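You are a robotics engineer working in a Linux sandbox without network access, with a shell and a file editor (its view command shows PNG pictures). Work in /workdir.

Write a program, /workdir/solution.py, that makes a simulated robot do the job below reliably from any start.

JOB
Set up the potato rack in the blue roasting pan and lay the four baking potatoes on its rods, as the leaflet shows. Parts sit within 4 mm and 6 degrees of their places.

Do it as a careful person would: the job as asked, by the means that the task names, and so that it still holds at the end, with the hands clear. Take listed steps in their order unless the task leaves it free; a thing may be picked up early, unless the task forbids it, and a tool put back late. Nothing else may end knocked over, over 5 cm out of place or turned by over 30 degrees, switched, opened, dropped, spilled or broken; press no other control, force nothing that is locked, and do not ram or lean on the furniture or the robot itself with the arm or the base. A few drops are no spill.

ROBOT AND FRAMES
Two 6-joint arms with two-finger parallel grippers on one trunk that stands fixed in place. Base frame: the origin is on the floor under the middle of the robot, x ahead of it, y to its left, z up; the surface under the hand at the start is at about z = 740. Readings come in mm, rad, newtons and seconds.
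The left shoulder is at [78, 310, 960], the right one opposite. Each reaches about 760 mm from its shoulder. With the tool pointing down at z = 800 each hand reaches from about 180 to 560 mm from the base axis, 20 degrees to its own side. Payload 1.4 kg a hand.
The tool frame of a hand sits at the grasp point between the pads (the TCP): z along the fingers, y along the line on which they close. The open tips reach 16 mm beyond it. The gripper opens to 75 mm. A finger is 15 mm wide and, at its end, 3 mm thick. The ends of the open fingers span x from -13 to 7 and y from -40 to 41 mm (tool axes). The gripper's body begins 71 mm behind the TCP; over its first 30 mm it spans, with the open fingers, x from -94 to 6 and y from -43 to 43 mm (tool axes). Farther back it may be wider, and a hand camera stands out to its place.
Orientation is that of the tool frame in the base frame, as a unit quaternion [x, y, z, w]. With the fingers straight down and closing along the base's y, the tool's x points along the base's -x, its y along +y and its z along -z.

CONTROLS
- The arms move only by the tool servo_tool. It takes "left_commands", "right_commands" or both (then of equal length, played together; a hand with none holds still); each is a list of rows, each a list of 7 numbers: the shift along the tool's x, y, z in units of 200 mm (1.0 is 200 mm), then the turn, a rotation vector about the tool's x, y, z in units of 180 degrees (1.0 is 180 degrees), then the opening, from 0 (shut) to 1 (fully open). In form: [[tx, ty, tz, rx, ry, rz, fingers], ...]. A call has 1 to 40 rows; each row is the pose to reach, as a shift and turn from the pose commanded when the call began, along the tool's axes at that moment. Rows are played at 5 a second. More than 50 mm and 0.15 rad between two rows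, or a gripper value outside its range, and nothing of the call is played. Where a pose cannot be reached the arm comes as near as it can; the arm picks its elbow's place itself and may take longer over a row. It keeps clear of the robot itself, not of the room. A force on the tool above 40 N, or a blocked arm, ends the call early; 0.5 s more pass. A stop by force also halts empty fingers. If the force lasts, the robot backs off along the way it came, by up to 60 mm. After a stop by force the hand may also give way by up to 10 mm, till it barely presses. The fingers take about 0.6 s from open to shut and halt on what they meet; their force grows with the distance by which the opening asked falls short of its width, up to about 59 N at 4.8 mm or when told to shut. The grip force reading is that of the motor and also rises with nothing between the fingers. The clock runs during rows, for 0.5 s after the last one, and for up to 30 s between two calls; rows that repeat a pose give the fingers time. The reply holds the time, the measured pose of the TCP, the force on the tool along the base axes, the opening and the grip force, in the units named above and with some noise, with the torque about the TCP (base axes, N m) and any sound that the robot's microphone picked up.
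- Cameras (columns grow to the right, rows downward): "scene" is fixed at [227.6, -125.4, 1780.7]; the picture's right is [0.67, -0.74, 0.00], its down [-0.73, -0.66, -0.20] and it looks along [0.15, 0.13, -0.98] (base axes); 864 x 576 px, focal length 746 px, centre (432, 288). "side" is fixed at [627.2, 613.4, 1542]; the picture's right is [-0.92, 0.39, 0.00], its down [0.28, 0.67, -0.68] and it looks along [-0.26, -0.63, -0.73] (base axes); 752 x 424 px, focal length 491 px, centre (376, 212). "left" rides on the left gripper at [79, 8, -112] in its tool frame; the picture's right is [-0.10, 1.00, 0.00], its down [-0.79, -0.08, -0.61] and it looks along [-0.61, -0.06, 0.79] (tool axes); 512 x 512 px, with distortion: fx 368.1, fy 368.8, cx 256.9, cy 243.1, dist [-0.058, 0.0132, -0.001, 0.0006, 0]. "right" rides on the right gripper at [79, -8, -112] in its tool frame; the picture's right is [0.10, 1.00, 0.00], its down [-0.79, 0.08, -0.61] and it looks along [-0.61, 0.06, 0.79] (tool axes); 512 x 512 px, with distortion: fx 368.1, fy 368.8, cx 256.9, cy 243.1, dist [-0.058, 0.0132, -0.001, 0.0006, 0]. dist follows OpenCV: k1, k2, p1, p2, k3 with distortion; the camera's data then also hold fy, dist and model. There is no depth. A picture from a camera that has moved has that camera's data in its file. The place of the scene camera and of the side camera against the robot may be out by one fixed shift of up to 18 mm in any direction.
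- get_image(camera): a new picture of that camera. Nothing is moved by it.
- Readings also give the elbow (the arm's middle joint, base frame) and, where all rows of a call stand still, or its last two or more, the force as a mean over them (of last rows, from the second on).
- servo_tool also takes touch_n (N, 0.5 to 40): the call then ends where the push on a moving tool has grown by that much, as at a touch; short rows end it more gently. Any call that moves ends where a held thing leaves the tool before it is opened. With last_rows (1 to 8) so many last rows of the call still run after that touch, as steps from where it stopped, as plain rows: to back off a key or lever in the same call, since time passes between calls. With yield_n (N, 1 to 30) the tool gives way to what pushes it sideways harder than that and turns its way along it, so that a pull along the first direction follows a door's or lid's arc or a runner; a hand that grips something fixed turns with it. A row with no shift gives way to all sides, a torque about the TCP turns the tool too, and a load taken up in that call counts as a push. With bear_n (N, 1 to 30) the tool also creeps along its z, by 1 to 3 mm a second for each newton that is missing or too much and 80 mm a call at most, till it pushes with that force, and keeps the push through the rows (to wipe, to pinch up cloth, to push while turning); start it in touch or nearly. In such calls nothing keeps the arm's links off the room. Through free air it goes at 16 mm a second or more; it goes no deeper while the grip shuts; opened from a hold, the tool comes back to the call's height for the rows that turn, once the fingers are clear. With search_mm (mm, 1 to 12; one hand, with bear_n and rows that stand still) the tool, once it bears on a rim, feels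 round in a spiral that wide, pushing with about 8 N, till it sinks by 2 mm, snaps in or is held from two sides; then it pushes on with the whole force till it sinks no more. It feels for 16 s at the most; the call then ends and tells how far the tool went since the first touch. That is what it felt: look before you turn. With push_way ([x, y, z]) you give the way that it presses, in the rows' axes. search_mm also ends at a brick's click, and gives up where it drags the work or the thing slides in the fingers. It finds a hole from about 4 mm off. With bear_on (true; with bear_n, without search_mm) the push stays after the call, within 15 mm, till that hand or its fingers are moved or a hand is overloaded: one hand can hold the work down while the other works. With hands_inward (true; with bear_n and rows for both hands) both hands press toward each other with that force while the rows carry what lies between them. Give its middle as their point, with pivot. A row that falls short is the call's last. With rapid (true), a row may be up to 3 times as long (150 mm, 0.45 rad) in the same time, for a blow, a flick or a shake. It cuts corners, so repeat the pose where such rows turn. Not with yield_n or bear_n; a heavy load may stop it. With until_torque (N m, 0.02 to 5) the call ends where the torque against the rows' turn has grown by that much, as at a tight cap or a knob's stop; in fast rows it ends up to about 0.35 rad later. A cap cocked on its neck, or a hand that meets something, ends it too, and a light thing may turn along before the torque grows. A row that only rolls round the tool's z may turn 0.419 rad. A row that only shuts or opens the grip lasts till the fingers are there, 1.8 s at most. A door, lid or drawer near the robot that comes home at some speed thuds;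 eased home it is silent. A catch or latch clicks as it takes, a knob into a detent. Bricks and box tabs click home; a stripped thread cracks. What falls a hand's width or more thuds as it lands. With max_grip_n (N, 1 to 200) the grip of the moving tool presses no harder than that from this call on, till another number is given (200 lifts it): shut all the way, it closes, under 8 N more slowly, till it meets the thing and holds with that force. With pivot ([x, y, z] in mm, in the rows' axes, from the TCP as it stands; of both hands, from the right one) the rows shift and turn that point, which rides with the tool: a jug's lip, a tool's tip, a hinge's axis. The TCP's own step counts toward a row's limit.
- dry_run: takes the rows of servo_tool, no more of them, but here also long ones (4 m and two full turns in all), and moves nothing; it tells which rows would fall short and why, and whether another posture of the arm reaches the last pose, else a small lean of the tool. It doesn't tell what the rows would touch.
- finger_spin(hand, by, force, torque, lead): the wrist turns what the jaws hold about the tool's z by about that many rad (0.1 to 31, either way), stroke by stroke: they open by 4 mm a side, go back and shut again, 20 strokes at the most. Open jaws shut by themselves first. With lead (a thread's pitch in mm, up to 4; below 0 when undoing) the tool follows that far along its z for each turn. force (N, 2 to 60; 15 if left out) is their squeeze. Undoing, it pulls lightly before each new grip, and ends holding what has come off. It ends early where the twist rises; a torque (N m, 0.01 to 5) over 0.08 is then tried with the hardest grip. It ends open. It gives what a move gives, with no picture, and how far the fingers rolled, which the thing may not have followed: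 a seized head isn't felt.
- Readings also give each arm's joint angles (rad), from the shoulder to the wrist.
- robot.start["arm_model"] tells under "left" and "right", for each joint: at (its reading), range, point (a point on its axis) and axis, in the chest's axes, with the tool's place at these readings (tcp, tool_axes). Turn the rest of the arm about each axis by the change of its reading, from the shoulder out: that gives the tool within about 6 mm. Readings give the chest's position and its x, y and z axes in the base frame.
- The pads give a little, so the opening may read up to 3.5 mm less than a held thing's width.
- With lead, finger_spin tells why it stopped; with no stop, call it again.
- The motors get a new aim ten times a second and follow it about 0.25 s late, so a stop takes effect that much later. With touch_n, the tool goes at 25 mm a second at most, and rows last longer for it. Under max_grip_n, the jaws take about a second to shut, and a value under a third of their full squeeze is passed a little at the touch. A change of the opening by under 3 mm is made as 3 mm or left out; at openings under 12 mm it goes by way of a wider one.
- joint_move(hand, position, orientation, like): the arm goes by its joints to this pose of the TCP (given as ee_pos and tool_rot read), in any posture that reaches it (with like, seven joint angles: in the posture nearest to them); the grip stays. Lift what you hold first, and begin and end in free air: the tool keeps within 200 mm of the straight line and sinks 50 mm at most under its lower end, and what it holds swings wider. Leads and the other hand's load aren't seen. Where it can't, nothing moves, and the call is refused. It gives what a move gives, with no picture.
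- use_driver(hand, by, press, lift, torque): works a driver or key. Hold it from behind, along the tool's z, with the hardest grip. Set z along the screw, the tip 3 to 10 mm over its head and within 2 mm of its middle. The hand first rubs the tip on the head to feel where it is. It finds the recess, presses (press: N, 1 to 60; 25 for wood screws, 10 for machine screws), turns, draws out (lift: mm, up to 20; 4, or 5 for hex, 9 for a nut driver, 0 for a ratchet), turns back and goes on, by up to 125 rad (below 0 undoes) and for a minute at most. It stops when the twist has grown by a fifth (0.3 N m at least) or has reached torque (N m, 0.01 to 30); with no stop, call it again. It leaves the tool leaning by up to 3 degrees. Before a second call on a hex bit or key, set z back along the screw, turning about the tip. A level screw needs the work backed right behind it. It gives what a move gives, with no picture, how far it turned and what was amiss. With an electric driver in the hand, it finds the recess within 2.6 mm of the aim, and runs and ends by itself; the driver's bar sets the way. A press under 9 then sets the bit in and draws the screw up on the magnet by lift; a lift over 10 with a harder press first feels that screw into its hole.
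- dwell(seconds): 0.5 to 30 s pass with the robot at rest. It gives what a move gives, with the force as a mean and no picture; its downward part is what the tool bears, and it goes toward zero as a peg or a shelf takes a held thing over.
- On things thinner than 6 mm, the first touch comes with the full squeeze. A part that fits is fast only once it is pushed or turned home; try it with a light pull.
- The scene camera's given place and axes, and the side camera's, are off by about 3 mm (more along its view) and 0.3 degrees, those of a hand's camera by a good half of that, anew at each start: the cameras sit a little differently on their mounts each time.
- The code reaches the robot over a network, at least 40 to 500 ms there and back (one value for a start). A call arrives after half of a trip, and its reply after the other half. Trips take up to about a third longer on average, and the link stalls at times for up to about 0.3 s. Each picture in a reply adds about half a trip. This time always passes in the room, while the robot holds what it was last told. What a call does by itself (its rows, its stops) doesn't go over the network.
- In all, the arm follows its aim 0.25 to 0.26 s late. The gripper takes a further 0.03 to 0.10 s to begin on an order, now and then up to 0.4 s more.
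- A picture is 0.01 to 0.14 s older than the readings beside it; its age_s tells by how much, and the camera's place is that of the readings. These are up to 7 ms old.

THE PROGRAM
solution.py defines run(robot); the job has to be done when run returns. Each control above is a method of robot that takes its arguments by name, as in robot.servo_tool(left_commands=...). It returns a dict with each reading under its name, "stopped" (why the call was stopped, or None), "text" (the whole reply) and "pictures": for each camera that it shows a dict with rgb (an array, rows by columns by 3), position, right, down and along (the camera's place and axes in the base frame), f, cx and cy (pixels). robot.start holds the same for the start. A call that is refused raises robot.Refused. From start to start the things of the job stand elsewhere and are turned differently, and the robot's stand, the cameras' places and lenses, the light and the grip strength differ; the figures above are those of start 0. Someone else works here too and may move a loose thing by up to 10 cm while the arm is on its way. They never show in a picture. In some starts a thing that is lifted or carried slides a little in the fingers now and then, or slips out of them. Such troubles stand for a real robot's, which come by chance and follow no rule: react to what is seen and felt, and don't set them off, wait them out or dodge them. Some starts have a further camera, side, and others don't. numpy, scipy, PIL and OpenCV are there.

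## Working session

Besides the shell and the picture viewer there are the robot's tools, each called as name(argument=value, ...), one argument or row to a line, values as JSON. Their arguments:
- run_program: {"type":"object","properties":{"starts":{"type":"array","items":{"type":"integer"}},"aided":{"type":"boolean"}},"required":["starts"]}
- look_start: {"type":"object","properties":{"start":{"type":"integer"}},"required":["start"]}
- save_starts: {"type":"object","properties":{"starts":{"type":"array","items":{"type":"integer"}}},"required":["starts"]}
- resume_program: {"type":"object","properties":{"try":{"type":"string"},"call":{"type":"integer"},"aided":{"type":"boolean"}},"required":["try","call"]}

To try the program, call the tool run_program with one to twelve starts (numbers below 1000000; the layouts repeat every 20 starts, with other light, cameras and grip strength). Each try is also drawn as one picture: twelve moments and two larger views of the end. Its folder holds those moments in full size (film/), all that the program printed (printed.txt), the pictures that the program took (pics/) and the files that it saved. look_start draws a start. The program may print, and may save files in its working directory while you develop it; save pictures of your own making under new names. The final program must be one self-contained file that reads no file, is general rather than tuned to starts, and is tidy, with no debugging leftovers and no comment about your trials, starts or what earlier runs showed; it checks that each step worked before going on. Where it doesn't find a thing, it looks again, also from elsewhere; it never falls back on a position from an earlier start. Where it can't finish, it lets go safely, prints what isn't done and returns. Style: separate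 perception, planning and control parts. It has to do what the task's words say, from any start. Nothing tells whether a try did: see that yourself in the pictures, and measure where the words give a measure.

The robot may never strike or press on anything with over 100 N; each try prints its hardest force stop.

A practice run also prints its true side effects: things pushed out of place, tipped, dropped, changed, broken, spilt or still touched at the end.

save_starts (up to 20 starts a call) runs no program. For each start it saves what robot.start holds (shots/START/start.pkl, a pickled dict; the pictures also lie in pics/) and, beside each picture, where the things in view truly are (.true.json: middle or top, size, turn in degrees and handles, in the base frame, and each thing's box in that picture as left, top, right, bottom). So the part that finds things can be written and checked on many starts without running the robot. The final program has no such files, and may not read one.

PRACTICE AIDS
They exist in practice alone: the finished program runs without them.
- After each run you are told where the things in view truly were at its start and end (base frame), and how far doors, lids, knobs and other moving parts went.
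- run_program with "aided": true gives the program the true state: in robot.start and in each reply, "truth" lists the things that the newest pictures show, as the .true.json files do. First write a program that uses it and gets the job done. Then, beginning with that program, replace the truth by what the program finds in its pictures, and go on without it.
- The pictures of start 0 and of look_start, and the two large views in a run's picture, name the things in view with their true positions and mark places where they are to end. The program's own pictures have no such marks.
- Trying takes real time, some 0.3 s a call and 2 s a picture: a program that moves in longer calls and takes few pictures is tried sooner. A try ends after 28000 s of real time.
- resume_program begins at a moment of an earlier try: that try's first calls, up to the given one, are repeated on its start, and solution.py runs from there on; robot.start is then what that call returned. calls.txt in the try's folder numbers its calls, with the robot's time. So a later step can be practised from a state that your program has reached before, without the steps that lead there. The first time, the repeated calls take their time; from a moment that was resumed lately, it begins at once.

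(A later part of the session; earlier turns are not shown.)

```bash
cd /workdir && cat src/25_things.py src/30_calib.py
```

```text
class Coloured(Convex):
    """A blue (hue 1) or brown (hue -1) thing, told from what is round it by its colour."""

    def __init__(self, vertices, hue, least):
        super().__init__(vertices)
        self.hue, self.least = hue, least

    def colour_edge(self, view, pixels, normals, reach):
        """Where the colour ends, roughly, and the profiles in which that was found."""
        offsets, colours = view.profiles(pixels, normals, reach + 5)
        tint = self.hue * blueness(gaussian_filter1d(colours, 1.0, axis=1))
        rough, _, k = peaks(-slope(tint, 1.5) * (np.abs(offsets) <= reach), offsets)
        i = np.arange(len(k))
        inner, outer = (i, np.maximum(k - 7, 0)), (i, np.minimum(k + 7, len(offsets) - 1))
        ok = (tint[inner] - tint[outer] > 0.22) & (tint[inner] > self.least) & (tint[outer] < self.least + 0.05)
        return offsets, linear(colours), np.abs(offsets - rough[:, None]) < 2.6, inner, outer, ok

    def match(self, view, pixels, normals, reach):
        offsets, light, near, inner, outer, ok = self.colour_edge(view, pixels, normals, reach)
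        own, other = light[inner], unit(light[outer])
        amount = np.einsum("ijk,ik->ij", light, own - other * (own * other).sum(1, keepdims=True))
        return peaks(-slope(amount) * near, offsets)[0], ok


class Wooden(Coloured):
    """A brown thing that is made up of boxes."""

    def __init__(self, *boxes):
        super().__init__(np.vstack([corners(*box) for box in boxes]), -1, 0.25)
        self.boxes = boxes

    def edges(self, eye, spacing):
        parts = []
        for box in self.boxes:
            points, tangents = Convex(corners(*box)).edges(eye, spacing)
            beyond, keep = points + 400 * unit(points - eye), np.ones(len(points), bool)
            for other in self.boxes:
                if other is not box:
                    keep &= ~behind_box(beyond, eye, *other)
            parts.append(np.c_[points, tangents][keep])
        return np.hsplit(np.vstack(parts), 2)


class PanRim(Coloured):
    """The pan's outline where it is the rim; lower down, the glossy wall mirrors the table."""

    def edges(self, eye, spacing):
        points, tangents = super().edges(eye, spacing)
        return points[points[:, 2] > 24], tangents[points[:, 2] > 24]

    def match(self, view, pixels, normals, reach):
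        offsets, light, near, _, _, ok = self.colour_edge(view, pixels, normals, reach)
        found, rise, k = peaks(slope(light[..., 0]) * near, offsets)
        before, after, beyond = (light[np.arange(len(k)), np.clip(k + n, 0, len(offsets) - 1), 0] for n in (-4, 3, 6))
        return found, ok & (rise > 1.0) & (beyond > 1.25 * before) & (beyond > 0.8 * after)


class PostTops(Shape):
    """The tops of the posts that form the pan's slots: lighter than what is round them."""

    covers = tuple(((x - 3.5, -135, 0), (x + 3.5, 135, 28.5)) for x in (-83, 83))

    def __init__(self):
        loops = []
        for sx, sy, inner in itertools.product((1, -1), (1, -1), (99.4, 113.4)):
            (x0, x1), (y0, y1) = sorted([sx * 66.9, sx * 84]), sorted([sy * inner, sy * (inner + 7.05)])
            loops.append([(x, y, POST_TOP) for x, y in ((x0, y0), (x0, y1), (x1, y1), (x1, y0))])
        starts, ends = np.reshape(loops, (-1, 3)), np.roll(loops, -1, 1).reshape(-1, 3)
        self.starts, self.ends = starts + unit(ends - starts), ends - unit(ends - starts)

    def edges(self, eye, spacing):
        return along_lines(self.starts, self.ends, eye, 0.7 * spacing)[:2]

    def match(self, view, pixels, normals, reach):
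        reach = min(reach, 5)
        offsets, colours = view.profiles(pixels, normals, reach + 2, along=1)
        light = colours.mean(2)
        _, fall, k = peaks(-slope(light) * closeness(offsets, reach), offsets)
        found, _, _ = peaks(-slope(linear(light)) * (np.abs(offsets - offsets[k, None]) < 1.6), offsets)
        return found, (fall > 2.0) & (blueness(colours[np.arange(len(k)), k]) > 0.2)


class Plate(Shape):
    """A notched plate. Its frame is at the middle of its foot, with x along it and z up."""

    def __init__(self):
        outline = [(-80, 0), (-80, 49), (-77.4, 52)]
        for x in NOTCHES:
            outline += [(x - 7.2, 52), (x - 4.6, 49), (x - 4.6, 40), (x + 4.6, 40), (x + 4.6, 49), (x + 7.2, 52)]
        outline += [(77.4, 52), (80, 49), (80, 0)]
        self.corners = np.array([(x, 0, z) for x, z in outline], float)
        self.sides = np.roll(self.corners, -1, 0) - self.corners
        self.outward = unit(np.cross(self.sides, [0, 1, 0]))
        self.vertices = corners((-80, -2.5, 0), (80, 2.5, 52))
        limits = np.r_[-80, np.ravel([(x - 4.6, x + 4.6) for x in NOTCHES]), 80].reshape(-1, 2)
        self.covers = (((-79.7, -2.3, 0.3), (79.7, 2.3, 39.8)),) + tuple(
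            ((a + 0.2, -2.3, 30), (b - 0.2, 2.3, 48.8)) for a, b in limits) + tuple(
            ((a + 2.8, -2.3, 30), (b - 2.8, 2.3, 51.8)) for a, b in limits)

    def edges(self, eye, spacing):
        shown = ((eye - self.corners) * self.outward).sum(1) > 0
        half, starts, ends = np.array([0, 2.5, 0]), [], []
        for side in (1, -1):
            which = shown | (side * eye[1] > 2.5)
            starts.append(self.corners[which] + side * half)
            ends.append(starts[-1] + self.sides[which])
        which = shown | np.roll(shown, 1)
        starts.append(self.corners[which] - 0.7 * half)
        ends.append(self.corners[which] + 0.7 * half)
        return along_lines(np.vstack(starts), np.vstack(ends), eye, 0.7 * spacing)[:2]


class PlateEdgeOn(Plate):
    """A plate as a hand sees it from in line with it: its near end and its top."""

    def edges(self, eye, spacing):
        points, tangents = super().edges(eye, spacing)
        keep = (points[:, 0] < -79.9) | (points[:, 2] > 48.9)
        return points[keep], tangents[keep]

    def search(self, view, T, pivot, distance, turn):
        """Slides and turns the plate in its own plane till the steps of its top lie on edges."""
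        points, tangents = self.edges(apply(inv(T), view.eye), 2e-3)
        points = np.unique(points[np.abs(tangents[:, 1]) > 0.9].round(2) * [1, 0, 1], axis=0)
        points = points[~np.any([behind_box(points, apply(inv(T), view.eye), *box) for box in self.covers], 0)]
        light = cv2.GaussianBlur(np.log(view.image.mean(2) + 20), (0, 0), sigmaX=1.5, sigmaY=0.7)
        strength = np.minimum(np.abs(np.gradient(light, axis=0)), 0.07) * view.free
        steps = np.arange(-distance, distance + 0.1, 0.4)
        moves = np.array([(x, 0, z) for x in steps for z in steps])
        best = (-np.inf, T)
        for angle in np.arange(-turn, turn + 0.1, 0.4):
            turned = shift(*pivot) @ pose(rot_y(angle)) @ shift(*-np.asarray(pivot, float))
            score = view.sample(view.project(apply(T, apply(turned, points) + moves[:, None])), strength).sum(1)
            score = score * (1 - 0.004 * norm(moves, axis=1) - 0.004 * abs(angle))
            if score.max() > best[0]:
                best = (score.max(), T @ shift(*moves[score.argmax()]) @ turned)
        return best[1]


class PlateTop(Plate):
    """What shows of a plate above the pan's rim."""

    def edges(self, eye, spacing):
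        points, tangents = super().edges(eye, spacing)
        return points[points[:, 2] > 30], tangents[points[:, 2] > 30]


class RodShaft(Shape):
    """The shaft of a rod. The rod's frame is at its middle, with x along it."""

    covers = tuple(((x - 3, -7, -7), (x + 3, 7, 7)) for x in (-119, 119))

    def edges(self, eye, spacing):
        distance = np.hypot(eye[1], eye[2])
        angles = np.arctan2(eye[2], eye[1]) + np.array([1, -1]) * np.arccos(min(1.0, 4 / distance))
        touches = np.c_[np.zeros(2), 4 * np.cos(angles), 4 * np.sin(angles)]
        reach = np.array([[114.0, 0, 0], [-114.0, 0, 0]])
        return along_lines(touches - reach, touches + reach, eye, 1.5 * spacing)[:2]


class RodHead(Convex):
    def __init__(self, end):
        t = np.linspace(0, 2 * np.pi, 24, endpoint=False)
        super().__init__(np.vstack([np.c_[np.full(24, end * x), r * np.cos(t), r * np.sin(t)]
                                    for x, r in ((116, 6.9), (116.2, 7), (121, 7), (122, 6))]))
        self.covers = (((-116, -4.5, -4.5), (116, 4.5, 4.5)),)

    def edges(self, eye, spacing):
        return super().edges(eye, 0.6 * spacing)


def fit_held_rod(view, T):
    """Finds a rod in the fingers of the hand that took the picture, by its two heads.

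    The near head is close to the camera. The far one is the first bright ridge along the shaft,
    in the slit between the fingers.
    """
    head, doubt = RodHead(-1), spread(1.5, 1, 1.5, 0.01, 0.01, 0.01)
    sight = unit(([-119, 0, 0] - apply(inv(T), view.eye)) * [1, 0, 1])
    grid = itertools.product(np.arange(-8, 8.1, 2), np.arange(-2.8, 2.9, 0.35), np.arange(-12, 12.1, 0.35))
    moves = np.array(list(grid)) @ [sight, [0, 1, 0], np.cross(sight, [0, 1, 0])]
    scores = head.scores(view, T, moves) * (1 - 0.01 * norm(moves, axis=1))
    T = fit_shape([head], [view], T @ shift(*moves[scores.argmax()]), doubt, (4, 3, 2)).pose
    poses = [T @ shift(-119, 0, 0) @ pose(rot_y(angle)) @ shift(119, 0, 0) for angle in np.arange(11, -8, -0.1)]
    pixels = view.project([[apply(P, (119, y, np.sqrt(49 - y * y))) for P in poses]
                           for y in np.array([-1, -2, -3]) * SIDE[view.name]])
    ridge = -gaussian_filter1d(np.log(view.sample(pixels).mean((0, 2)) + 20), 2.5, order=2)
    if ridge.max() < 0.008:
        return Fit(T)
    first = np.argmax(ridge > 0.008)
    return fit_shape([head], [view], poses[first + ridge[first:first + 12].argmax()], doubt, (3, 2))


class Skin(Shape):
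    """The speckles on one potato, learnt from pictures in which its pose is known."""

    STEP, HALF = 0.5, 9

    def __init__(self):
        self.centres, self.normals = potato_vertices(420), potato_normals(420)
        across = unit(np.cross(self.normals, [0.1, 0.2, 1.0]))
        self.axes = np.stack([across, np.cross(self.normals, across)], 1)
        self.patches, self.clearness = {}, np.zeros(len(self.centres))

    def learn(self, view, T):
        """Keeps the patches that this view shows more clearly than any before."""
        clearness = self._clearness(view, T)
        for k in np.flatnonzero(clearness > 1.3 * self.clearness):
            self.patches[k], self.clearness[k] = self._patch(view, T, k, self.HALF), clearness[k]

    def _clearness(self, view, T):
        sight = apply(inv(T), view.eye) - self.centres
        square = (unit(sight) * self.normals).sum(1)
        rims = self.centres[:, None] + self.HALF * self.STEP * np.concatenate([self.axes, -self.axes], 1)
        shown = (square > 0.5) & view.shows(view.project(apply(T, rims))).all(1)
        return shown * square / np.maximum(norm(sight, axis=1), 120)

    def _patch(self, view, T, k, half):
        """A square of the skin, laid flat and with the shading taken out."""
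        steps = self.STEP * np.arange(-half, half + 1)
        places = self.centres[k] + np.stack(np.meshgrid(steps, steps), -1) @ self.axes[k]
        patch = view.sample(view.project(apply(T, places)), view.light)
        return np.clip(patch - cv2.GaussianBlur(patch, (0, 0), 4.0), -0.08, 0.08)

    def find(self, view, T, reach):
        sought, found = np.flatnonzero(self._clearness(view, T) * self.clearness), []
        far = int(np.ceil(reach / self.STEP * norm(T[:3, 3] - view.eye) / view.focal[0])) + 1
        offsets = self.STEP * np.arange(-far, far + 1)
        for k in sought:
            patch = self._patch(view, T, k, self.HALF + far)
            score = cv2.matchTemplate(patch, self.patches[k], cv2.TM_CCOEFF_NORMED)
            row, column = np.unravel_index(score.argmax(), score.shape)
            if score[row, column] > 0.55 and 0 < row < 2 * far and 0 < column < 2 * far:
                place = self.centres[k] + peaks(np.array([score[row], score[:, column]]), offsets)[0] @ self.axes[k]
                found += [np.r_[self.centres[k], place, normal] for normal in np.eye(2)]
        points, places, normals = np.hsplit(np.reshape(found, (-1, 8)), [3, 6])
        return 2 * len(sought), points, view.project(apply(T, places)), normals


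class Potato:
    """One potato: its pose and, once it lies on the rods, its place there."""

    def __init__(self, T):
        self.pose, self.place, self.skin = T, None, Skin()

    def recognise(self, view):
        """Finds it by its outline, as it lies on the table either way round, and learns its skin."""
        guesses = [level(self.pose) @ pose(rot_z(yaw) @ rot_x(POTATO_ROLL)) for yaw in (0, 180)]
        fit = max((fit_shape(POTATO, [view], T, spread(10, 10, 2, 0.3, 0.3, 10), (30, 20, 12, 8, 5, 3, 2))
                   for T in guesses), key=lambda fit: fit.count)
        if fit.good(40, 0.6):
            self.pose = fit.pose
            self.skin.learn(view, fit.pose)
        return fit.good(40, 0.6)

    def follow(self, view, T, doubt=spread(3, 3, 3, 6, 3, 3)):
        """Finds it near a pose by its outline and its speckles."""
        rough = fit_shape(POTATO, [view], T, np.minimum(doubt, spread(20, 20, 20, 1, 2, 20)), (30, 20, 12, 8, 5)).pose
        for roll in (0, 10, -10, 20, -20, 30, -30):
            start = fit_shape([self.skin], [view], rough @ pose(rot_x(roll)), spread(1, 1, 1, 6, 3, 3), (12, 6)).pose
            fit = fit_shape([self.skin, *POTATO], [view], T, doubt, (5, 3, 2), start)
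            if fit.good(40, 0.5) and fit_shape([self.skin], [view], fit.pose, doubt / 100, (2,)).good(10, 0.3):
                self.pose = fit.pose
                return True
        return False


def corners(low, high):
    return np.array(list(itertools.product(*zip(low, high))), float)


def pan_vertices():
    loops = []
    for t in np.linspace(0, np.pi / 2, 4):
        c, s = 1 - np.cos(t), 1 - np.sin(t)
        for inset, z in ((2.5 * c, 28 - 2.5 * s), (1.2 + 6.4 * c, 6.4 * s)):
            for k, (sx, sy) in enumerate([(1, 1), (-1, 1), (-1, -1), (1, -1)]):
                a = (k + np.linspace(0, 1, 7)) * np.pi / 2
                loops.append(np.c_[sx * 72.6 + (12.4 - inset) * np.cos(a),
                                   sy * 122.6 + (12.4 - inset) * np.sin(a), np.full(7, z)])
    return np.vstack(loops)


def potato_vertices(count=1500):
    """A potato, with x along it and y across its width: an ellipsoid scaled by a polynomial."""
    k = np.arange(count) + 0.5
    x, turn = 1 - 2 * k / count, k * np.pi * (3 - 5 ** 0.5)
    u = np.c_[x, np.sqrt(1 - x * x) * np.cos(turn), np.sqrt(1 - x * x) * np.sin(turn)]
    powers = [(i, j, n - i - j) for n in (7, 8) for i in range(n + 1) for j in range(n + 1 - i)]
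    scale = sum(c * np.prod(u ** p, axis=1) for c, p in zip(POTATO_TERMS, powers))
    return u * scale[:, None] * [44, 27, 21]


def potato_normals(count):
    points, surface = potato_vertices(count), potato_vertices(3000)
    near = [surface[norm(surface - point, axis=1) < 7] for point in points]
    normals = np.array([np.linalg.svd(patch - patch.mean(0))[2][2] for patch in near])
    return normals * np.sign((normals * points).sum(1, keepdims=True))


POST_TOP = 24.3
POTATO_HEIGHT, POTATO_ROLL = 20.3, 13.0
NOTCHES = (-55, -21, 21, 55)
HOLDER_SLOTS = (-24, 24)
REST_PLACES = (-49.5, -16.5, 16.5, 49.5)
POTATO_TERMS = (
    0.026, 0.001, -0.157, 0.066, -0.064, -0.092, 0.033, 0.001, 0.004, 0.203, -0.228, -0.244, -0.292, -0.110,
    -0.042, -0.128, 0.456, 0.369, -0.316, -0.001, -0.032, 0.079, 0.001, 0.548, 0.063, -0.019, -0.150, 0.460,
    -0.069, 0.050, -0.177, 0.046, -0.040, 0.076, 0.125, 0.024, 0.959, 0.060, 4.534, 0.060, 6.312, 0.108, 3.971,
    0.037, 0.997, -0.047, -0.169, 0.413, 0.430, 0.511, 0.377, 0.159, 0.016, 4.698, 0.105, 12.982, 0.478, 13.149,
    0.020, 4.208, 0.127, 0.422, -0.033, -0.282, -0.176, 0.050, 7.969, 0.028, 15.637, 0.188, 7.494, 0.289, 0.090,
    0.556, 0.132, 4.524, -0.195, 4.853, -0.151, -0.064, 0.907)

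PAN_OUTLINE = Coloured(pan_vertices(), 1, 0.25)
PAN = (PanRim(pan_vertices(), 1, 0.25), PostTops())
HOLDER = (Wooden(((-38, -88, 0), (38, 88, 18))).covered(((x - 5, -83, 18), (x + 5, 83, 61)) for x in HOLDER_SLOTS),)
REST = (Wooden(((-74.8, -65.5, 0), (74.8, 65.5, 7)), *(((x - 5.3, -63.6, 7), (x + 5.3, 63.6, 22)) for x in (-65, 65)))
        .covered(((-125, y - 6.5, 17), (125, y + 6.5, 27)) for y in REST_PLACES),)
PLATE, PLATE_EDGE_ON = (Plate(),), (PlateEdgeOn(),)
ROD = (RodShaft(), RodHead(1), RodHead(-1))
POTATO = (Coloured(potato_vertices(), -1, 0.25),)


class TopView:
    """A picture laid flat on a level, for finding things by their colour and outline."""

    CELL = 2.5

    def __init__(self, view, low, high, z):
        self.view, self.z = view, z
        xs, ys = (np.arange(a, b, self.CELL) for a, b in zip(low, high))
        self.places = np.stack(np.meshgrid(xs, ys, [z], indexing="ij"), -1)[:, :, 0]
        pixels = view.project(self.places)
        self.known = view.shows(pixels) & ((self.places - view.eye) @ view.pose[:3, 2] > 20)
        self.tint = blueness(view.sample(pixels, cv2.GaussianBlur(view.image, (0, 0), 0.8)))

    def footprint(self, vertices, T, size):
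        """The cells that a convex thing hides, in a square of that size round its place."""
        points = apply(T, vertices)
        eye = self.view.eye if self.view.name in HANDS else T[:3, 3] + [0, 0, 1e4]
        flat = eye + (points - eye) * ((self.z - eye[2]) / np.minimum(points[:, 2] - eye[2], -1))[:, None]
        cells = ((flat - T[:3, 3])[:, 1::-1] / self.CELL + size // 2) * 16
        mask = np.zeros((size, size), np.uint8)
        return cv2.fillConvexPoly(mask, cv2.convexHull(cells.astype(np.int32)), 1, shift=4)

    def scores(self, shape, z, yaws):
        """For each cell the best agreement (up to 1) of the shape's outline there, and its yaw."""
        colour = np.clip((shape.hue * self.tint - 0.2) / 0.08, -1, 1).astype(np.float32)
        if shape.covers:
            colour = cv2.morphologyEx(colour, cv2.MORPH_CLOSE, cv2.getStructuringElement(cv2.MORPH_ELLIPSE, (7, 7)))
        colour *= self.known
        size = 2 * int(np.abs(shape.vertices[:, :2]).max() * 1.3 / self.CELL + 16) + 1
        middle, brush = self.places.mean((0, 1)), cv2.getStructuringElement(cv2.MORPH_ELLIPSE, (9, 9))
        best, best_yaw = np.full(colour.shape, -1.0), np.zeros(colour.shape)
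        for yaw in yaws:
            T = flat_pose(middle[0], middle[1], z, yaw)
            body = self.footprint(shape.vertices, T, size)
            inner, outer = body - cv2.erode(body, brush), cv2.dilate(body, brush) - body
            kernel = (inner / max(inner.sum(), 1) - outer / max(outer.sum(), 1)).astype(np.float32) / 2
            score = cv2.filter2D(colour, -1, kernel, borderType=cv2.BORDER_CONSTANT)
            best_yaw[score > best] = yaw
            best = np.maximum(best, score)
        return best, best_yaw

    def search(self, shape, z, yaws, count=1, apart=50.0, allowed=None):
        """The best places of a shape, as (score, pose), no nearer to each other than `apart`."""
        score, yaw = self.scores(shape, z, yaws)
        if allowed is not None:
            score[~allowed(self.places)] = -1
        found = []
        for _ in range(count):
            cell = np.unravel_index(score.argmax(), score.shape)
            found.append((score[cell], flat_pose(*self.places[cell][:2], z, yaw[cell])))
            score[norm(self.places - self.places[cell], axis=2) < apart] = -1
        return found


def adjoint(T):
    """Carries a small motion of a frame over to the frame T that rides on it."""
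    R, (x, y, z) = T[:3, :3].T, T[:3, 3]
    return np.block([[R, -R @ np.array([[0, -z, y], [z, 0, -x], [-y, x, 0]])], [np.zeros((3, 3)), R]])


class Calibration:
    """Where the hands and cameras truly are, worked out from sightings of things on the table.

    Each arm has an offset and some play in every joint, and its camera sits a little off on its
    mount. The unknowns are these, the table's height, and x, y and yaw of each mark (a thing
    that stood still while it was sighted).
    """

    SCATTER = 0.09 * DEG
    ARM_PRIOR = np.r_[np.zeros(12), np.array([0.15, 0.05, 0.04, 0.04, 0.06, 0.07]) * DEG]
    ARM_SIGMA = np.r_[np.full(6, 2.0 * DEG), spread(1.5, 1.5, 1.5, 0.2, 0.2, 0.2), np.full(6, 0.04 * DEG)]
    TABLE = 36

    def __init__(self, chains):
        self.chains = chains
        self.prior = np.r_[self.ARM_PRIOR, self.ARM_PRIOR, 0.0]
        self.sigma = np.r_[self.ARM_SIGMA, self.ARM_SIGMA, 2.0]
        self.values = self.prior.copy()
        self.covariance = np.diag(self.sigma ** 2)
        self.sightings = []

    @property
    def table(self):
        return TABLE_Z + self.values[self.TABLE]

    def offsets(self, hand):
        return self.values[18 * HANDS.index(hand):][:6]

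    def mount_error(self, hand):
        return from_twist(self.values[18 * HANDS.index(hand) + 6:][:6])

    def play(self, hand):
        return self.values[18 * HANDS.index(hand) + 12:][:6]

    def angles(self, hand, readings, slack):
        """The true joint angles; slack tells to which side (-1 to 1) each joint's play is taken up."""
        return readings + self.offsets(hand) - self.play(hand) * slack

    def tool(self, view):
        return self.chains[view.name].forward(self.angles(view.name, view.joints, view.slack))

    def camera(self, view):
        return self.tool(view) @ view.mount @ self.mount_error(view.name)

    def new_mark(self, T, doubt):
        """Adds a mark believed at T, give or take so many mm, and returns its handle."""
        start = [T[0, 3], T[1, 3], heading(T) * DEG]
        sigma = [doubt, doubt, doubt / 200]
        self.prior, self.values = np.r_[self.prior, start], np.r_[self.values, start]
        self.sigma = np.r_[self.sigma, sigma]
        self.covariance = block_diag(self.covariance, np.diag(np.square(sigma)))
        return len(self.values) - 3

    def mark(self, k):
        return flat_pose(*self.values[k:k + 2], self.table, self.values[k + 2] / DEG)

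    def _model(self, view, k):
        """How the mark's place in the camera changes with the unknowns, and the noise in it."""
        at, arm = self.mark(k), 18 * HANDS.index(view.name)
        joints = self.chains[view.name].jacobian(view.joints + self.offsets(view.name), at)
        J = np.zeros((6, len(self.values)))
        J[:, arm:arm + 6], J[:, arm + 12:arm + 18] = -joints, joints * view.slack
        J[:, arm + 6:arm + 12] = -adjoint(inv(self.camera(view)) @ at)
        J[:3, k:k + 2], J[5, k + 2], J[2, self.TABLE] = at[:2, :3].T, 1, 1
        return J, joints @ joints.T * self.SCATTER ** 2 + np.diag(spread(0.4, 0.4, 0.4, 0.08, 0.08, 0.08) ** 2)

    def doubt(self, view, k):
        """The covariance of where a mark will be found by a view."""
        J, noise = self._model(view, k)
        return J @ self.covariance @ J.T + noise

    def add(self, view, k, fit):
        self.sightings.append((view, k, inv(view.pose) @ fit.measured, inv(fit.information + 1e-9 * np.eye(6))))
        self.solve()

    def solve(self):
        """Updates the unknowns, and returns how badly each sighting agrees with them."""
        for _ in range(3):
            information = np.diag(self.sigma ** -2.0)
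            pull, misses = (self.prior - self.values) / self.sigma ** 2, []
            for view, k, seen, covariance in self.sightings:
                J, noise = self._model(view, k)
                miss = to_twist(inv(self.mark(k)) @ self.camera(view) @ seen)
                weight = inv(covariance + noise)
                misses.append(np.sqrt(abs(miss @ weight @ miss)))
                weight = weight * min(1.0, 3.5 / misses[-1])
                information, pull = information + J.T @ weight @ J, pull + J.T @ weight @ miss
            self.covariance = inv(information)
            self.values = self.values + self.covariance @ pull
        return np.array(misses)
```

```bash
cd /workdir && cat src/35_scene.py src/40_plan.py src/45_world.py
```

```text
class Landmark:
    """A thing that stands flat on the table, followed from picture to picture."""

    def __init__(self, outline, shapes, calibration, T):
        self.outline, self.shapes, self.calibration = outline, shapes, calibration
        self.mark = calibration.new_mark(T, 12.0)

    @property
    def pose(self):
        return self.calibration.mark(self.mark)

    def touched(self, doubt=1.5):
        """Allows for the thing having been nudged."""
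        self.mark = self.calibration.new_mark(self.pose, doubt)

    def moved_to(self, T):
        self.mark = self.calibration.new_mark(T, 8.0)

    def sight(self, view, covers=()):
        """Fits the thing in a view near where it was, and lets the calibration learn from that.

        Returns its pose as this view has it, or None if it isn't there.
        """
        view.pose = self.calibration.camera(view)
        doubt = self.calibration.doubt(view, self.mark)
        shapes = [shape.covered(covers) for shape in self.shapes]
        starts, least = [self.pose], (35, 0.55)
        if np.sqrt(doubt[0, 0] + doubt[1, 1]) > 8:
            offsets = np.random.default_rng(0).multivariate_normal(np.zeros(6), doubt / 3, 6)
            starts += [self._search(view, 60, 9)] + [self.pose @ from_twist(offset) for offset in offsets]
            starts = [fit_shape([self.outline.covered(covers)], [view], self.pose, doubt, (30, 24, 16, 10, 6), T).pose
                      for T in starts]
            least = (55, 0.7)
        fit = max((fit_shape(shapes, [view], self.pose, 2 * doubt, (10, 6, 4, 3, 2), T) for T in starts),
                  key=lambda fit: fit.count)
        miss = to_twist(inv(self.pose) @ fit.pose)
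        if not fit.good(*least) or miss @ np.linalg.solve(doubt, miss) > 40:
            return None
        self.calibration.add(view, self.mark, fit)
        return self.calibration.camera(view) @ inv(view.pose) @ fit.pose

    def find_again(self, view, covers=()):
        """Looks for the thing in a wider area, in case it has been moved."""
        view.pose = self.calibration.camera(view)
        start, doubt = self._search(view, 130, 45), spread(10, 10, 2, 0.4, 0.4, 5)
        T = fit_shape([self.outline.covered(covers)], [view], start, doubt, (24, 16, 10, 6)).pose
        fit = fit_shape([shape.covered(covers) for shape in self.shapes], [view], start, doubt, (10, 6, 4, 3, 2), T)
        if not fit.good(60, 0.7):
            return None
        self.mark = self.calibration.new_mark(fit.pose, 4.0)
        return self.sight(view, covers)

    def _search(self, view, distance, turn):
        T = self.pose
        top = TopView(view, T[:2, 3] - distance - 160, T[:2, 3] + distance + 160, T[2, 3] + 16)
        return top.search(self.outline, T[2, 3], heading(T) + np.arange(-turn, turn + 1, 3),
                          allowed=lambda places: norm(places[..., :2] - T[:2, 3], axis=-1) < distance)[0][1]


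def level(T):
    return flat_pose(*T[:3, 3], heading(T))


def survey(view):
    """The rough places of all things in a picture from above; None for what isn't seen."""
    top = TopView(view, (200, -640), (800, 580), TABLE_Z + 18)
    taken, found = [], {}

    def free(places):
        clear = np.ones(places.shape[:2], bool)
        for T, half_x, half_y in taken:
            local = apply(inv(T), places)
            clear &= (np.abs(local[..., 0]) > half_x + 15) | (np.abs(local[..., 1]) > half_y + 15)
        return clear

    for name, shapes in (("pan", PAN), ("rest", REST), ("holder", HOLDER)):
        score, T = top.search(shapes[0], TABLE_Z, range(-90, 90, 3), allowed=free)[0]
        found[name] = None
        if score > 0.56:
            found[name] = level(fit_shape(shapes, [view], T, spread(4, 4, 0.1, 0.01, 0.01, 2), (5, 4, 3)).pose)
            taken.append((T, *shapes[0].vertices.max(0)[:2]))
    places = top.search(POTATO[0], TABLE_Z + POTATO_HEIGHT, range(-90, 90, 10), 4, allowed=free)
    found["potatoes"] = [T for score, T in places if score > 0.65]
    return found


# ======================================================================================
# PLANNING
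# ======================================================================================

def grasp(pitch, roll, point):
    """The tool's pose in a thing's frame: closing across it, with the camera on its -x side."""
    return pose(rot_x(roll) @ rot_y(-pitch) @ DOWN, point)


def lifted(T, height):
    return shift(0, 0, height) @ T


def aim_camera(mount, target, yaw, pitch, distance, row_angle):
    """The tool's pose that puts a target so far from the camera, and so many degrees up the picture."""
    R = rot_z(yaw) @ rot_y(-pitch) @ DOWN
    sight = apply(mount, distance * np.array([0, -np.sin(row_angle * DEG), np.cos(row_angle * DEG)]))
    return pose(R, np.asarray(target, float) - R @ sight)


def hand_balls(opening):
    """The hand as balls in the tool's frame: x, y, z and radius."""
    balls = [(85, 0, -122, 24), (45, 0, -130, 22), (-44, 0, -135, 42), (-44, 0, -185, 42)]
    for side in (1, -1):
        y = opening / 2
        balls += [(2, side * (y + 1.5), 13, 4), (-2, side * (y + 3), 0, 7), (-6, side * (y + 6), -18, 11),
                  (-12, side * (y + 10), -42, 17), (-36, side * (y + 10), -55, 15),
                  (-12, side * max(28, y + 12), -82, 20), (-74, side * max(28, y + 12), -88, 20)]
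    return np.array(balls, float)


def box_balls(low, high, radius):
    """A long thing as a row of balls along its x."""
    xs = np.linspace(low[0] + radius, high[0] - radius, int((high[0] - low[0]) / 14) + 1)
    zs = np.unique([low[2] + radius, high[2] - radius])
    return np.array([(x, 0, z, radius) for x in xs for z in zs], float)


def moved_balls(T, balls):
    return np.c_[apply(T, balls[:, :3]), balls[:, 3]]


class Room:
    """What the arms have to keep clear of: the table and a set of named boxes."""

    def __init__(self):
        self.boxes, self.table = {}, TABLE_Z

    def put(self, name, T, low, high, rounding=0.0):
        self.boxes[name] = (inv(T), (np.asarray(low) + high) / 2, (np.asarray(high) - low) / 2 - rounding, rounding)

    def drop(self, name):
        self.boxes.pop(name, None)

    def clearance(self, balls, ignore=()):
        least = (balls[:, 2] - balls[:, 3]).min() - self.table
        for name, (to_box, middle, half, rounding) in self.boxes.items():
            if name not in ignore and name[0] not in ignore:
                beyond = np.abs(apply(to_box, balls[:, :3]) - middle) - half
                gaps = norm(np.maximum(beyond, 0), axis=1) + np.minimum(beyond.max(1), 0) - balls[:, 3]
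                least = min(least, gaps.min() - rounding)
        return least


class Planner:
    """Postures and paths for one arm, in its true joint angles."""

    SEED = np.array([0.0, 0.8, 1.2, 0.6, 1.57, 0.0])

    def __init__(self, hand, calibration, room):
        self.hand, self.calibration, self.room = hand, calibration, room
        self.chain = calibration.chains[hand]
        self.load = np.zeros((0, 4))
        self.opening = 75.0
        self.other_arm = np.zeros((0, 4))

    def angles(self, T, margin=0.07, seed=None):
        """The angles for a pose, or None unless it is well within reach."""
        if seed is None:
            seed = self.SEED + [np.arctan2(T[1, 3] - 310 * SIDE[self.hand], T[0, 3] - 78), 0, 0, 0, 0, 0]
        q = self.chain.inverse(T, seed)
        if q is None:
            return None
        readings = q - self.calibration.offsets(self.hand)
        room = min((readings - self.chain.range[:, 0]).min(), (self.chain.range[:, 1] - readings).min())
        return q if room > margin and readings[2] > 0.38 + margin else None

    def balls(self, q):
        """The arm, the hand and what it holds, as balls in the base frame."""
        T, joints, _ = self.chain.frames(q)
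        forearm = [np.r_[joints[2] + (joints[3] - joints[2]) * t, 42] for t in (0, 0.33, 0.67, 1)]
        return np.vstack([moved_balls(T, np.vstack([hand_balls(self.opening), self.load])), forearm])

    def clearance(self, q, ignore=()):
        balls = self.balls(q)
        least = self.room.clearance(balls, ignore)
        trunk = np.hypot(np.maximum(balls[:, 0] - 130, 0), np.maximum(np.abs(balls[:, 1]) - 150, 0))
        least = min(least, (trunk - balls[:, 3]).min())
        if len(self.other_arm):
            gaps = norm(balls[:, None, :3] - self.other_arm[:, :3], axis=2) - balls[:, 3:] - self.other_arm[:, 3]
            least = min(least, gaps.min() - 20)
        return least

    def first_free(self, poses, gap, ignore=()):
        """The first of some poses that is within reach and has that much room round it."""
        for T in poses:
            q = self.angles(T)
            if q is not None and self.clearance(q, ignore) >= gap:
                return T
        return None

    def strain(self, T):
        """0 for a pose that the arm takes with its elbow well bent, 1 at full stretch, infinite beyond that."""
        q = self.angles(T, 0.04)
        return np.inf if q is None else max(0.0, (58 - q[2] / DEG) / 32)

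    def leaning(self, seat, held, price=0.025):
        """A seat, rolled toward the robot as far as that saves more strain than `price` for each degree."""
        seats = {lean: seat @ pose(rot_x(SIDE[self.hand] * lean)) for lean in range(0, 40, 2)}
        return seats[min(seats, key=lambda lean: self.strain(seats[lean] @ inv(held)) + price * lean)]

    def raised(self, q, frame, height):
        """The angles at which the shoulder alone has raised a frame on the tool."""
        rate = frame[2, :3] @ self.chain.jacobian(q, frame)[:3, 1]
        return q + [0, height / rate, 0, 0, 0, 0]

    def between(self, a, b, step):
        """Angles on the way from a to b, about `step` mm apart at the tool."""
        A, B = self.chain.forward(a), self.chain.forward(b)
        length = max(norm(B[:3, 3] - A[:3, 3]), 300 * norm(rotvec(inv(A) @ B)), 300 * np.abs(b - a).max())
        count = max(1, int(np.ceil(length / step)))
        return [a + (b - a) * k / count for k in range(1, count + 1)]

    def straight(self, q, T, step):
        """Angles that take the tool along a straight line; None if that leaves the arm's reach."""
        A, path = self.chain.forward(q), []
        way = to_twist(inv(A) @ T)
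        count = max(1, int(np.ceil(max(norm(way[:3]), 300 * norm(way[3:])) / step)))
        for k in range(1, count + 1):
            q = self.angles(A @ from_twist(way * k / count), 0.01, q)
            if q is None:
                return None
            path.append(q)
        return path

    def route(self, q, T, gap=15.0):
        """Waypoints to a pose that keep clear of everything; None if there are none."""
        goal = self.angles(T, 0.02)
        if goal is None:
            return None
        A, ends = self.chain.forward(q), (self.clearance(q), self.clearance(goal))
        detours = [(0, 0), (25, 0), (50, 0), (40, 50), (85, 0), (80, 60), (130, 40), (110, 130)]
        leave = [self._detour(A, q, *d) for d in detours]
        enter = [self._detour(T, goal, *d) for d in detours]
        for i, j in sorted(itertools.product(range(len(detours)), repeat=2), key=lambda p: (max(p), sum(p))):
            if leave[i] is None or enter[j] is None:
                continue
            waypoints = [q] + [leave[i]] * (i > 0) + [enter[j]] * (j > 0) + [goal]
            path = [p for a, b in zip(waypoints, waypoints[1:]) for p in self.between(a, b, 15)]
            if all(self.clearance(p) >= min(gap, ends[0] - 2 + 2 * k, ends[1] - 2 + 2 * (len(path) - 1 - k))
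                   for k, p in enumerate(path)):
                return waypoints[1:]
        return None

    def _detour(self, T, q, up, back):
        inward = unit([78 - T[0, 3], 310 * SIDE[self.hand] - T[1, 3], 0])
        angles = self.angles(shift(*(back * inward + [0, 0, up])) @ T, 0.03, q)
        return self.raised(q, T, up) if angles is None and not back else angles



def potato_grip(pitch, roll):
    return grasp(pitch, roll, (0, 0, 0)) @ shift(0, 0, -7)


def plan_potato(planner, source, name, seat, most_lean, most_roll):
    """The best way for one arm to take a potato and lay it flat on a seat.

    Returns its cost, the grip in the potato's frame and the potato's goal; None if there is none.
    """
    ways = []
    for pitch, lean in itertools.product((18, 25, 32, 38), range(-15, most_lean + 1, 3)):
        roll = SIDE[planner.hand] * lean
        strain = planner.strain(seat @ potato_grip(pitch, roll))
        if strain < 0.7:
            ways += [(strain + (lean / 20) ** 2 + ((pitch - 25) / 20) ** 2 + abs(left) / 3, pitch, roll, left)
                     for left in range(-most_roll, most_roll + 1, 3)]
    shoulder = np.array([78, 310 * SIDE[planner.hand], 0])
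    lying = upright(source, (source[:3, 3] - shoulder) * [1, 1, 0])
    for cost, pitch, roll, left in sorted(ways):
        grip = potato_grip(pitch, roll - left)
        if (planner.strain(lying @ grip) < 0.6 and planner.first_free([lying @ grip], 4, [name]) is not None
                and planner.first_free([seat @ potato_grip(pitch, roll)], 1, [name, "rod"]) is not None):
            return cost, inv(source) @ lying @ grip, seat @ pose(rot_x(left)) @ inv(lying) @ source
    return None

class Workplace:
    """What is known of the things on the table. Parts of the rack are kept in the pan's frame."""

    def __init__(self, calibration, room, found):
        self.calibration, self.room = calibration, room
        self.pan = Landmark(PAN_OUTLINE, PAN, calibration, facing(found["pan"], (1, 0, 0)))
        self.holder = Landmark(HOLDER[0], HOLDER, calibration, facing(found["holder"], (1, 0, 0)))
        self.rest = Landmark(REST[0], REST, calibration, facing(found["rest"], (1, 0, 0)))
        self.potatoes = [Potato(T) for T in found["potatoes"]]
        self.plates, self.rods = {}, []
        room.put(("leaflet",), shift(self.pan.pose[0, 3] + 100, self.pan.pose[1, 3], TABLE_Z) @ pose(rot_y(30)),
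                 (0, -240, 0), (100, 240, 320))
        room.put(("others",), shift(0, self.rest.pose[1, 3] - 130, TABLE_Z), (330, -400, 0), (800, 0, 120))
        self.refresh()

    def rack(self):
        """The parts that are in the pan, as boxes by name."""
        boxes = {("plate", side): ((-81, 110 * side - 4, 0), (81, 110 * side + 4, 56)) for side in self.plates}
        boxes.update({("rod", x): ((x - 4, -122, ROD_SEAT - 4), (x + 4, 122, ROD_SEAT + 4)) for x in self.rods})
        return boxes

    @property
    def laid(self):
        return {potato.place: potato for potato in self.potatoes if potato.place}

    def potato_seat(self, place):
        """The pose of a potato that lies in its place, in the pan's frame and with its x to the left."""
        near, far = (self.plates[side][0, 3] for side in (1, -1))
        return flat_pose(place[0] + (near + far) / 2 + (near - far) * place[1] / 220, place[1], POTATO_SEAT, 90)

    def refresh(self, held=None):
        """Tells the room where things are now."""
        room, pan = self.room, self.pan.pose
        room.table = self.calibration.table
        room.boxes = {name: box for name, box in room.boxes.items() if name[0] in ("leaflet", "others")}
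        room.put(("pan",), pan, (-85, -135, 0), (85, 135, 28))
        room.put(("holder",), self.holder.pose, (-38, -88, 0), (38, 88, 58 if len(self.plates) < 2 else 18))
        room.put(("rest",), self.rest.pose, (-122, -66, 0), (122, 66, 30))
        for name, (low, high) in self.rack().items():
            room.put(name, pan, low, high, 4 if name[0] == "rod" else 0)
        for potato in self.potatoes:
            if potato is not held:
                room.put(("potato", potato), potato.pose, (-44, -27, -21), (44, 27, 21), 17)

    def see_pan(self, view):
        for potato in self.laid.values():
            view = view.without(apply(potato.pose, POTATO[0].vertices), 3)
        return self.pan.sight(view, self.rack().values())

    def see_plate(self, view, pan, side):
        """The pose of a plate that stands in the pan, or None if it isn't seen there."""
        seat = pan @ self.plates[side]
        covers = [((x - 7, -125 - 110 * side, 37), (x + 7, 125 - 110 * side, 51)) for x in self.rods]
        fit = fit_shape([PlateTop().covered(covers)], [view], seat, spread(2.5, 2, 1.2, 1.5, 0.3, 0.5), (12, 8, 5, 3, 2))
        return fit.pose if fit.good(50, 0.65) else None
```

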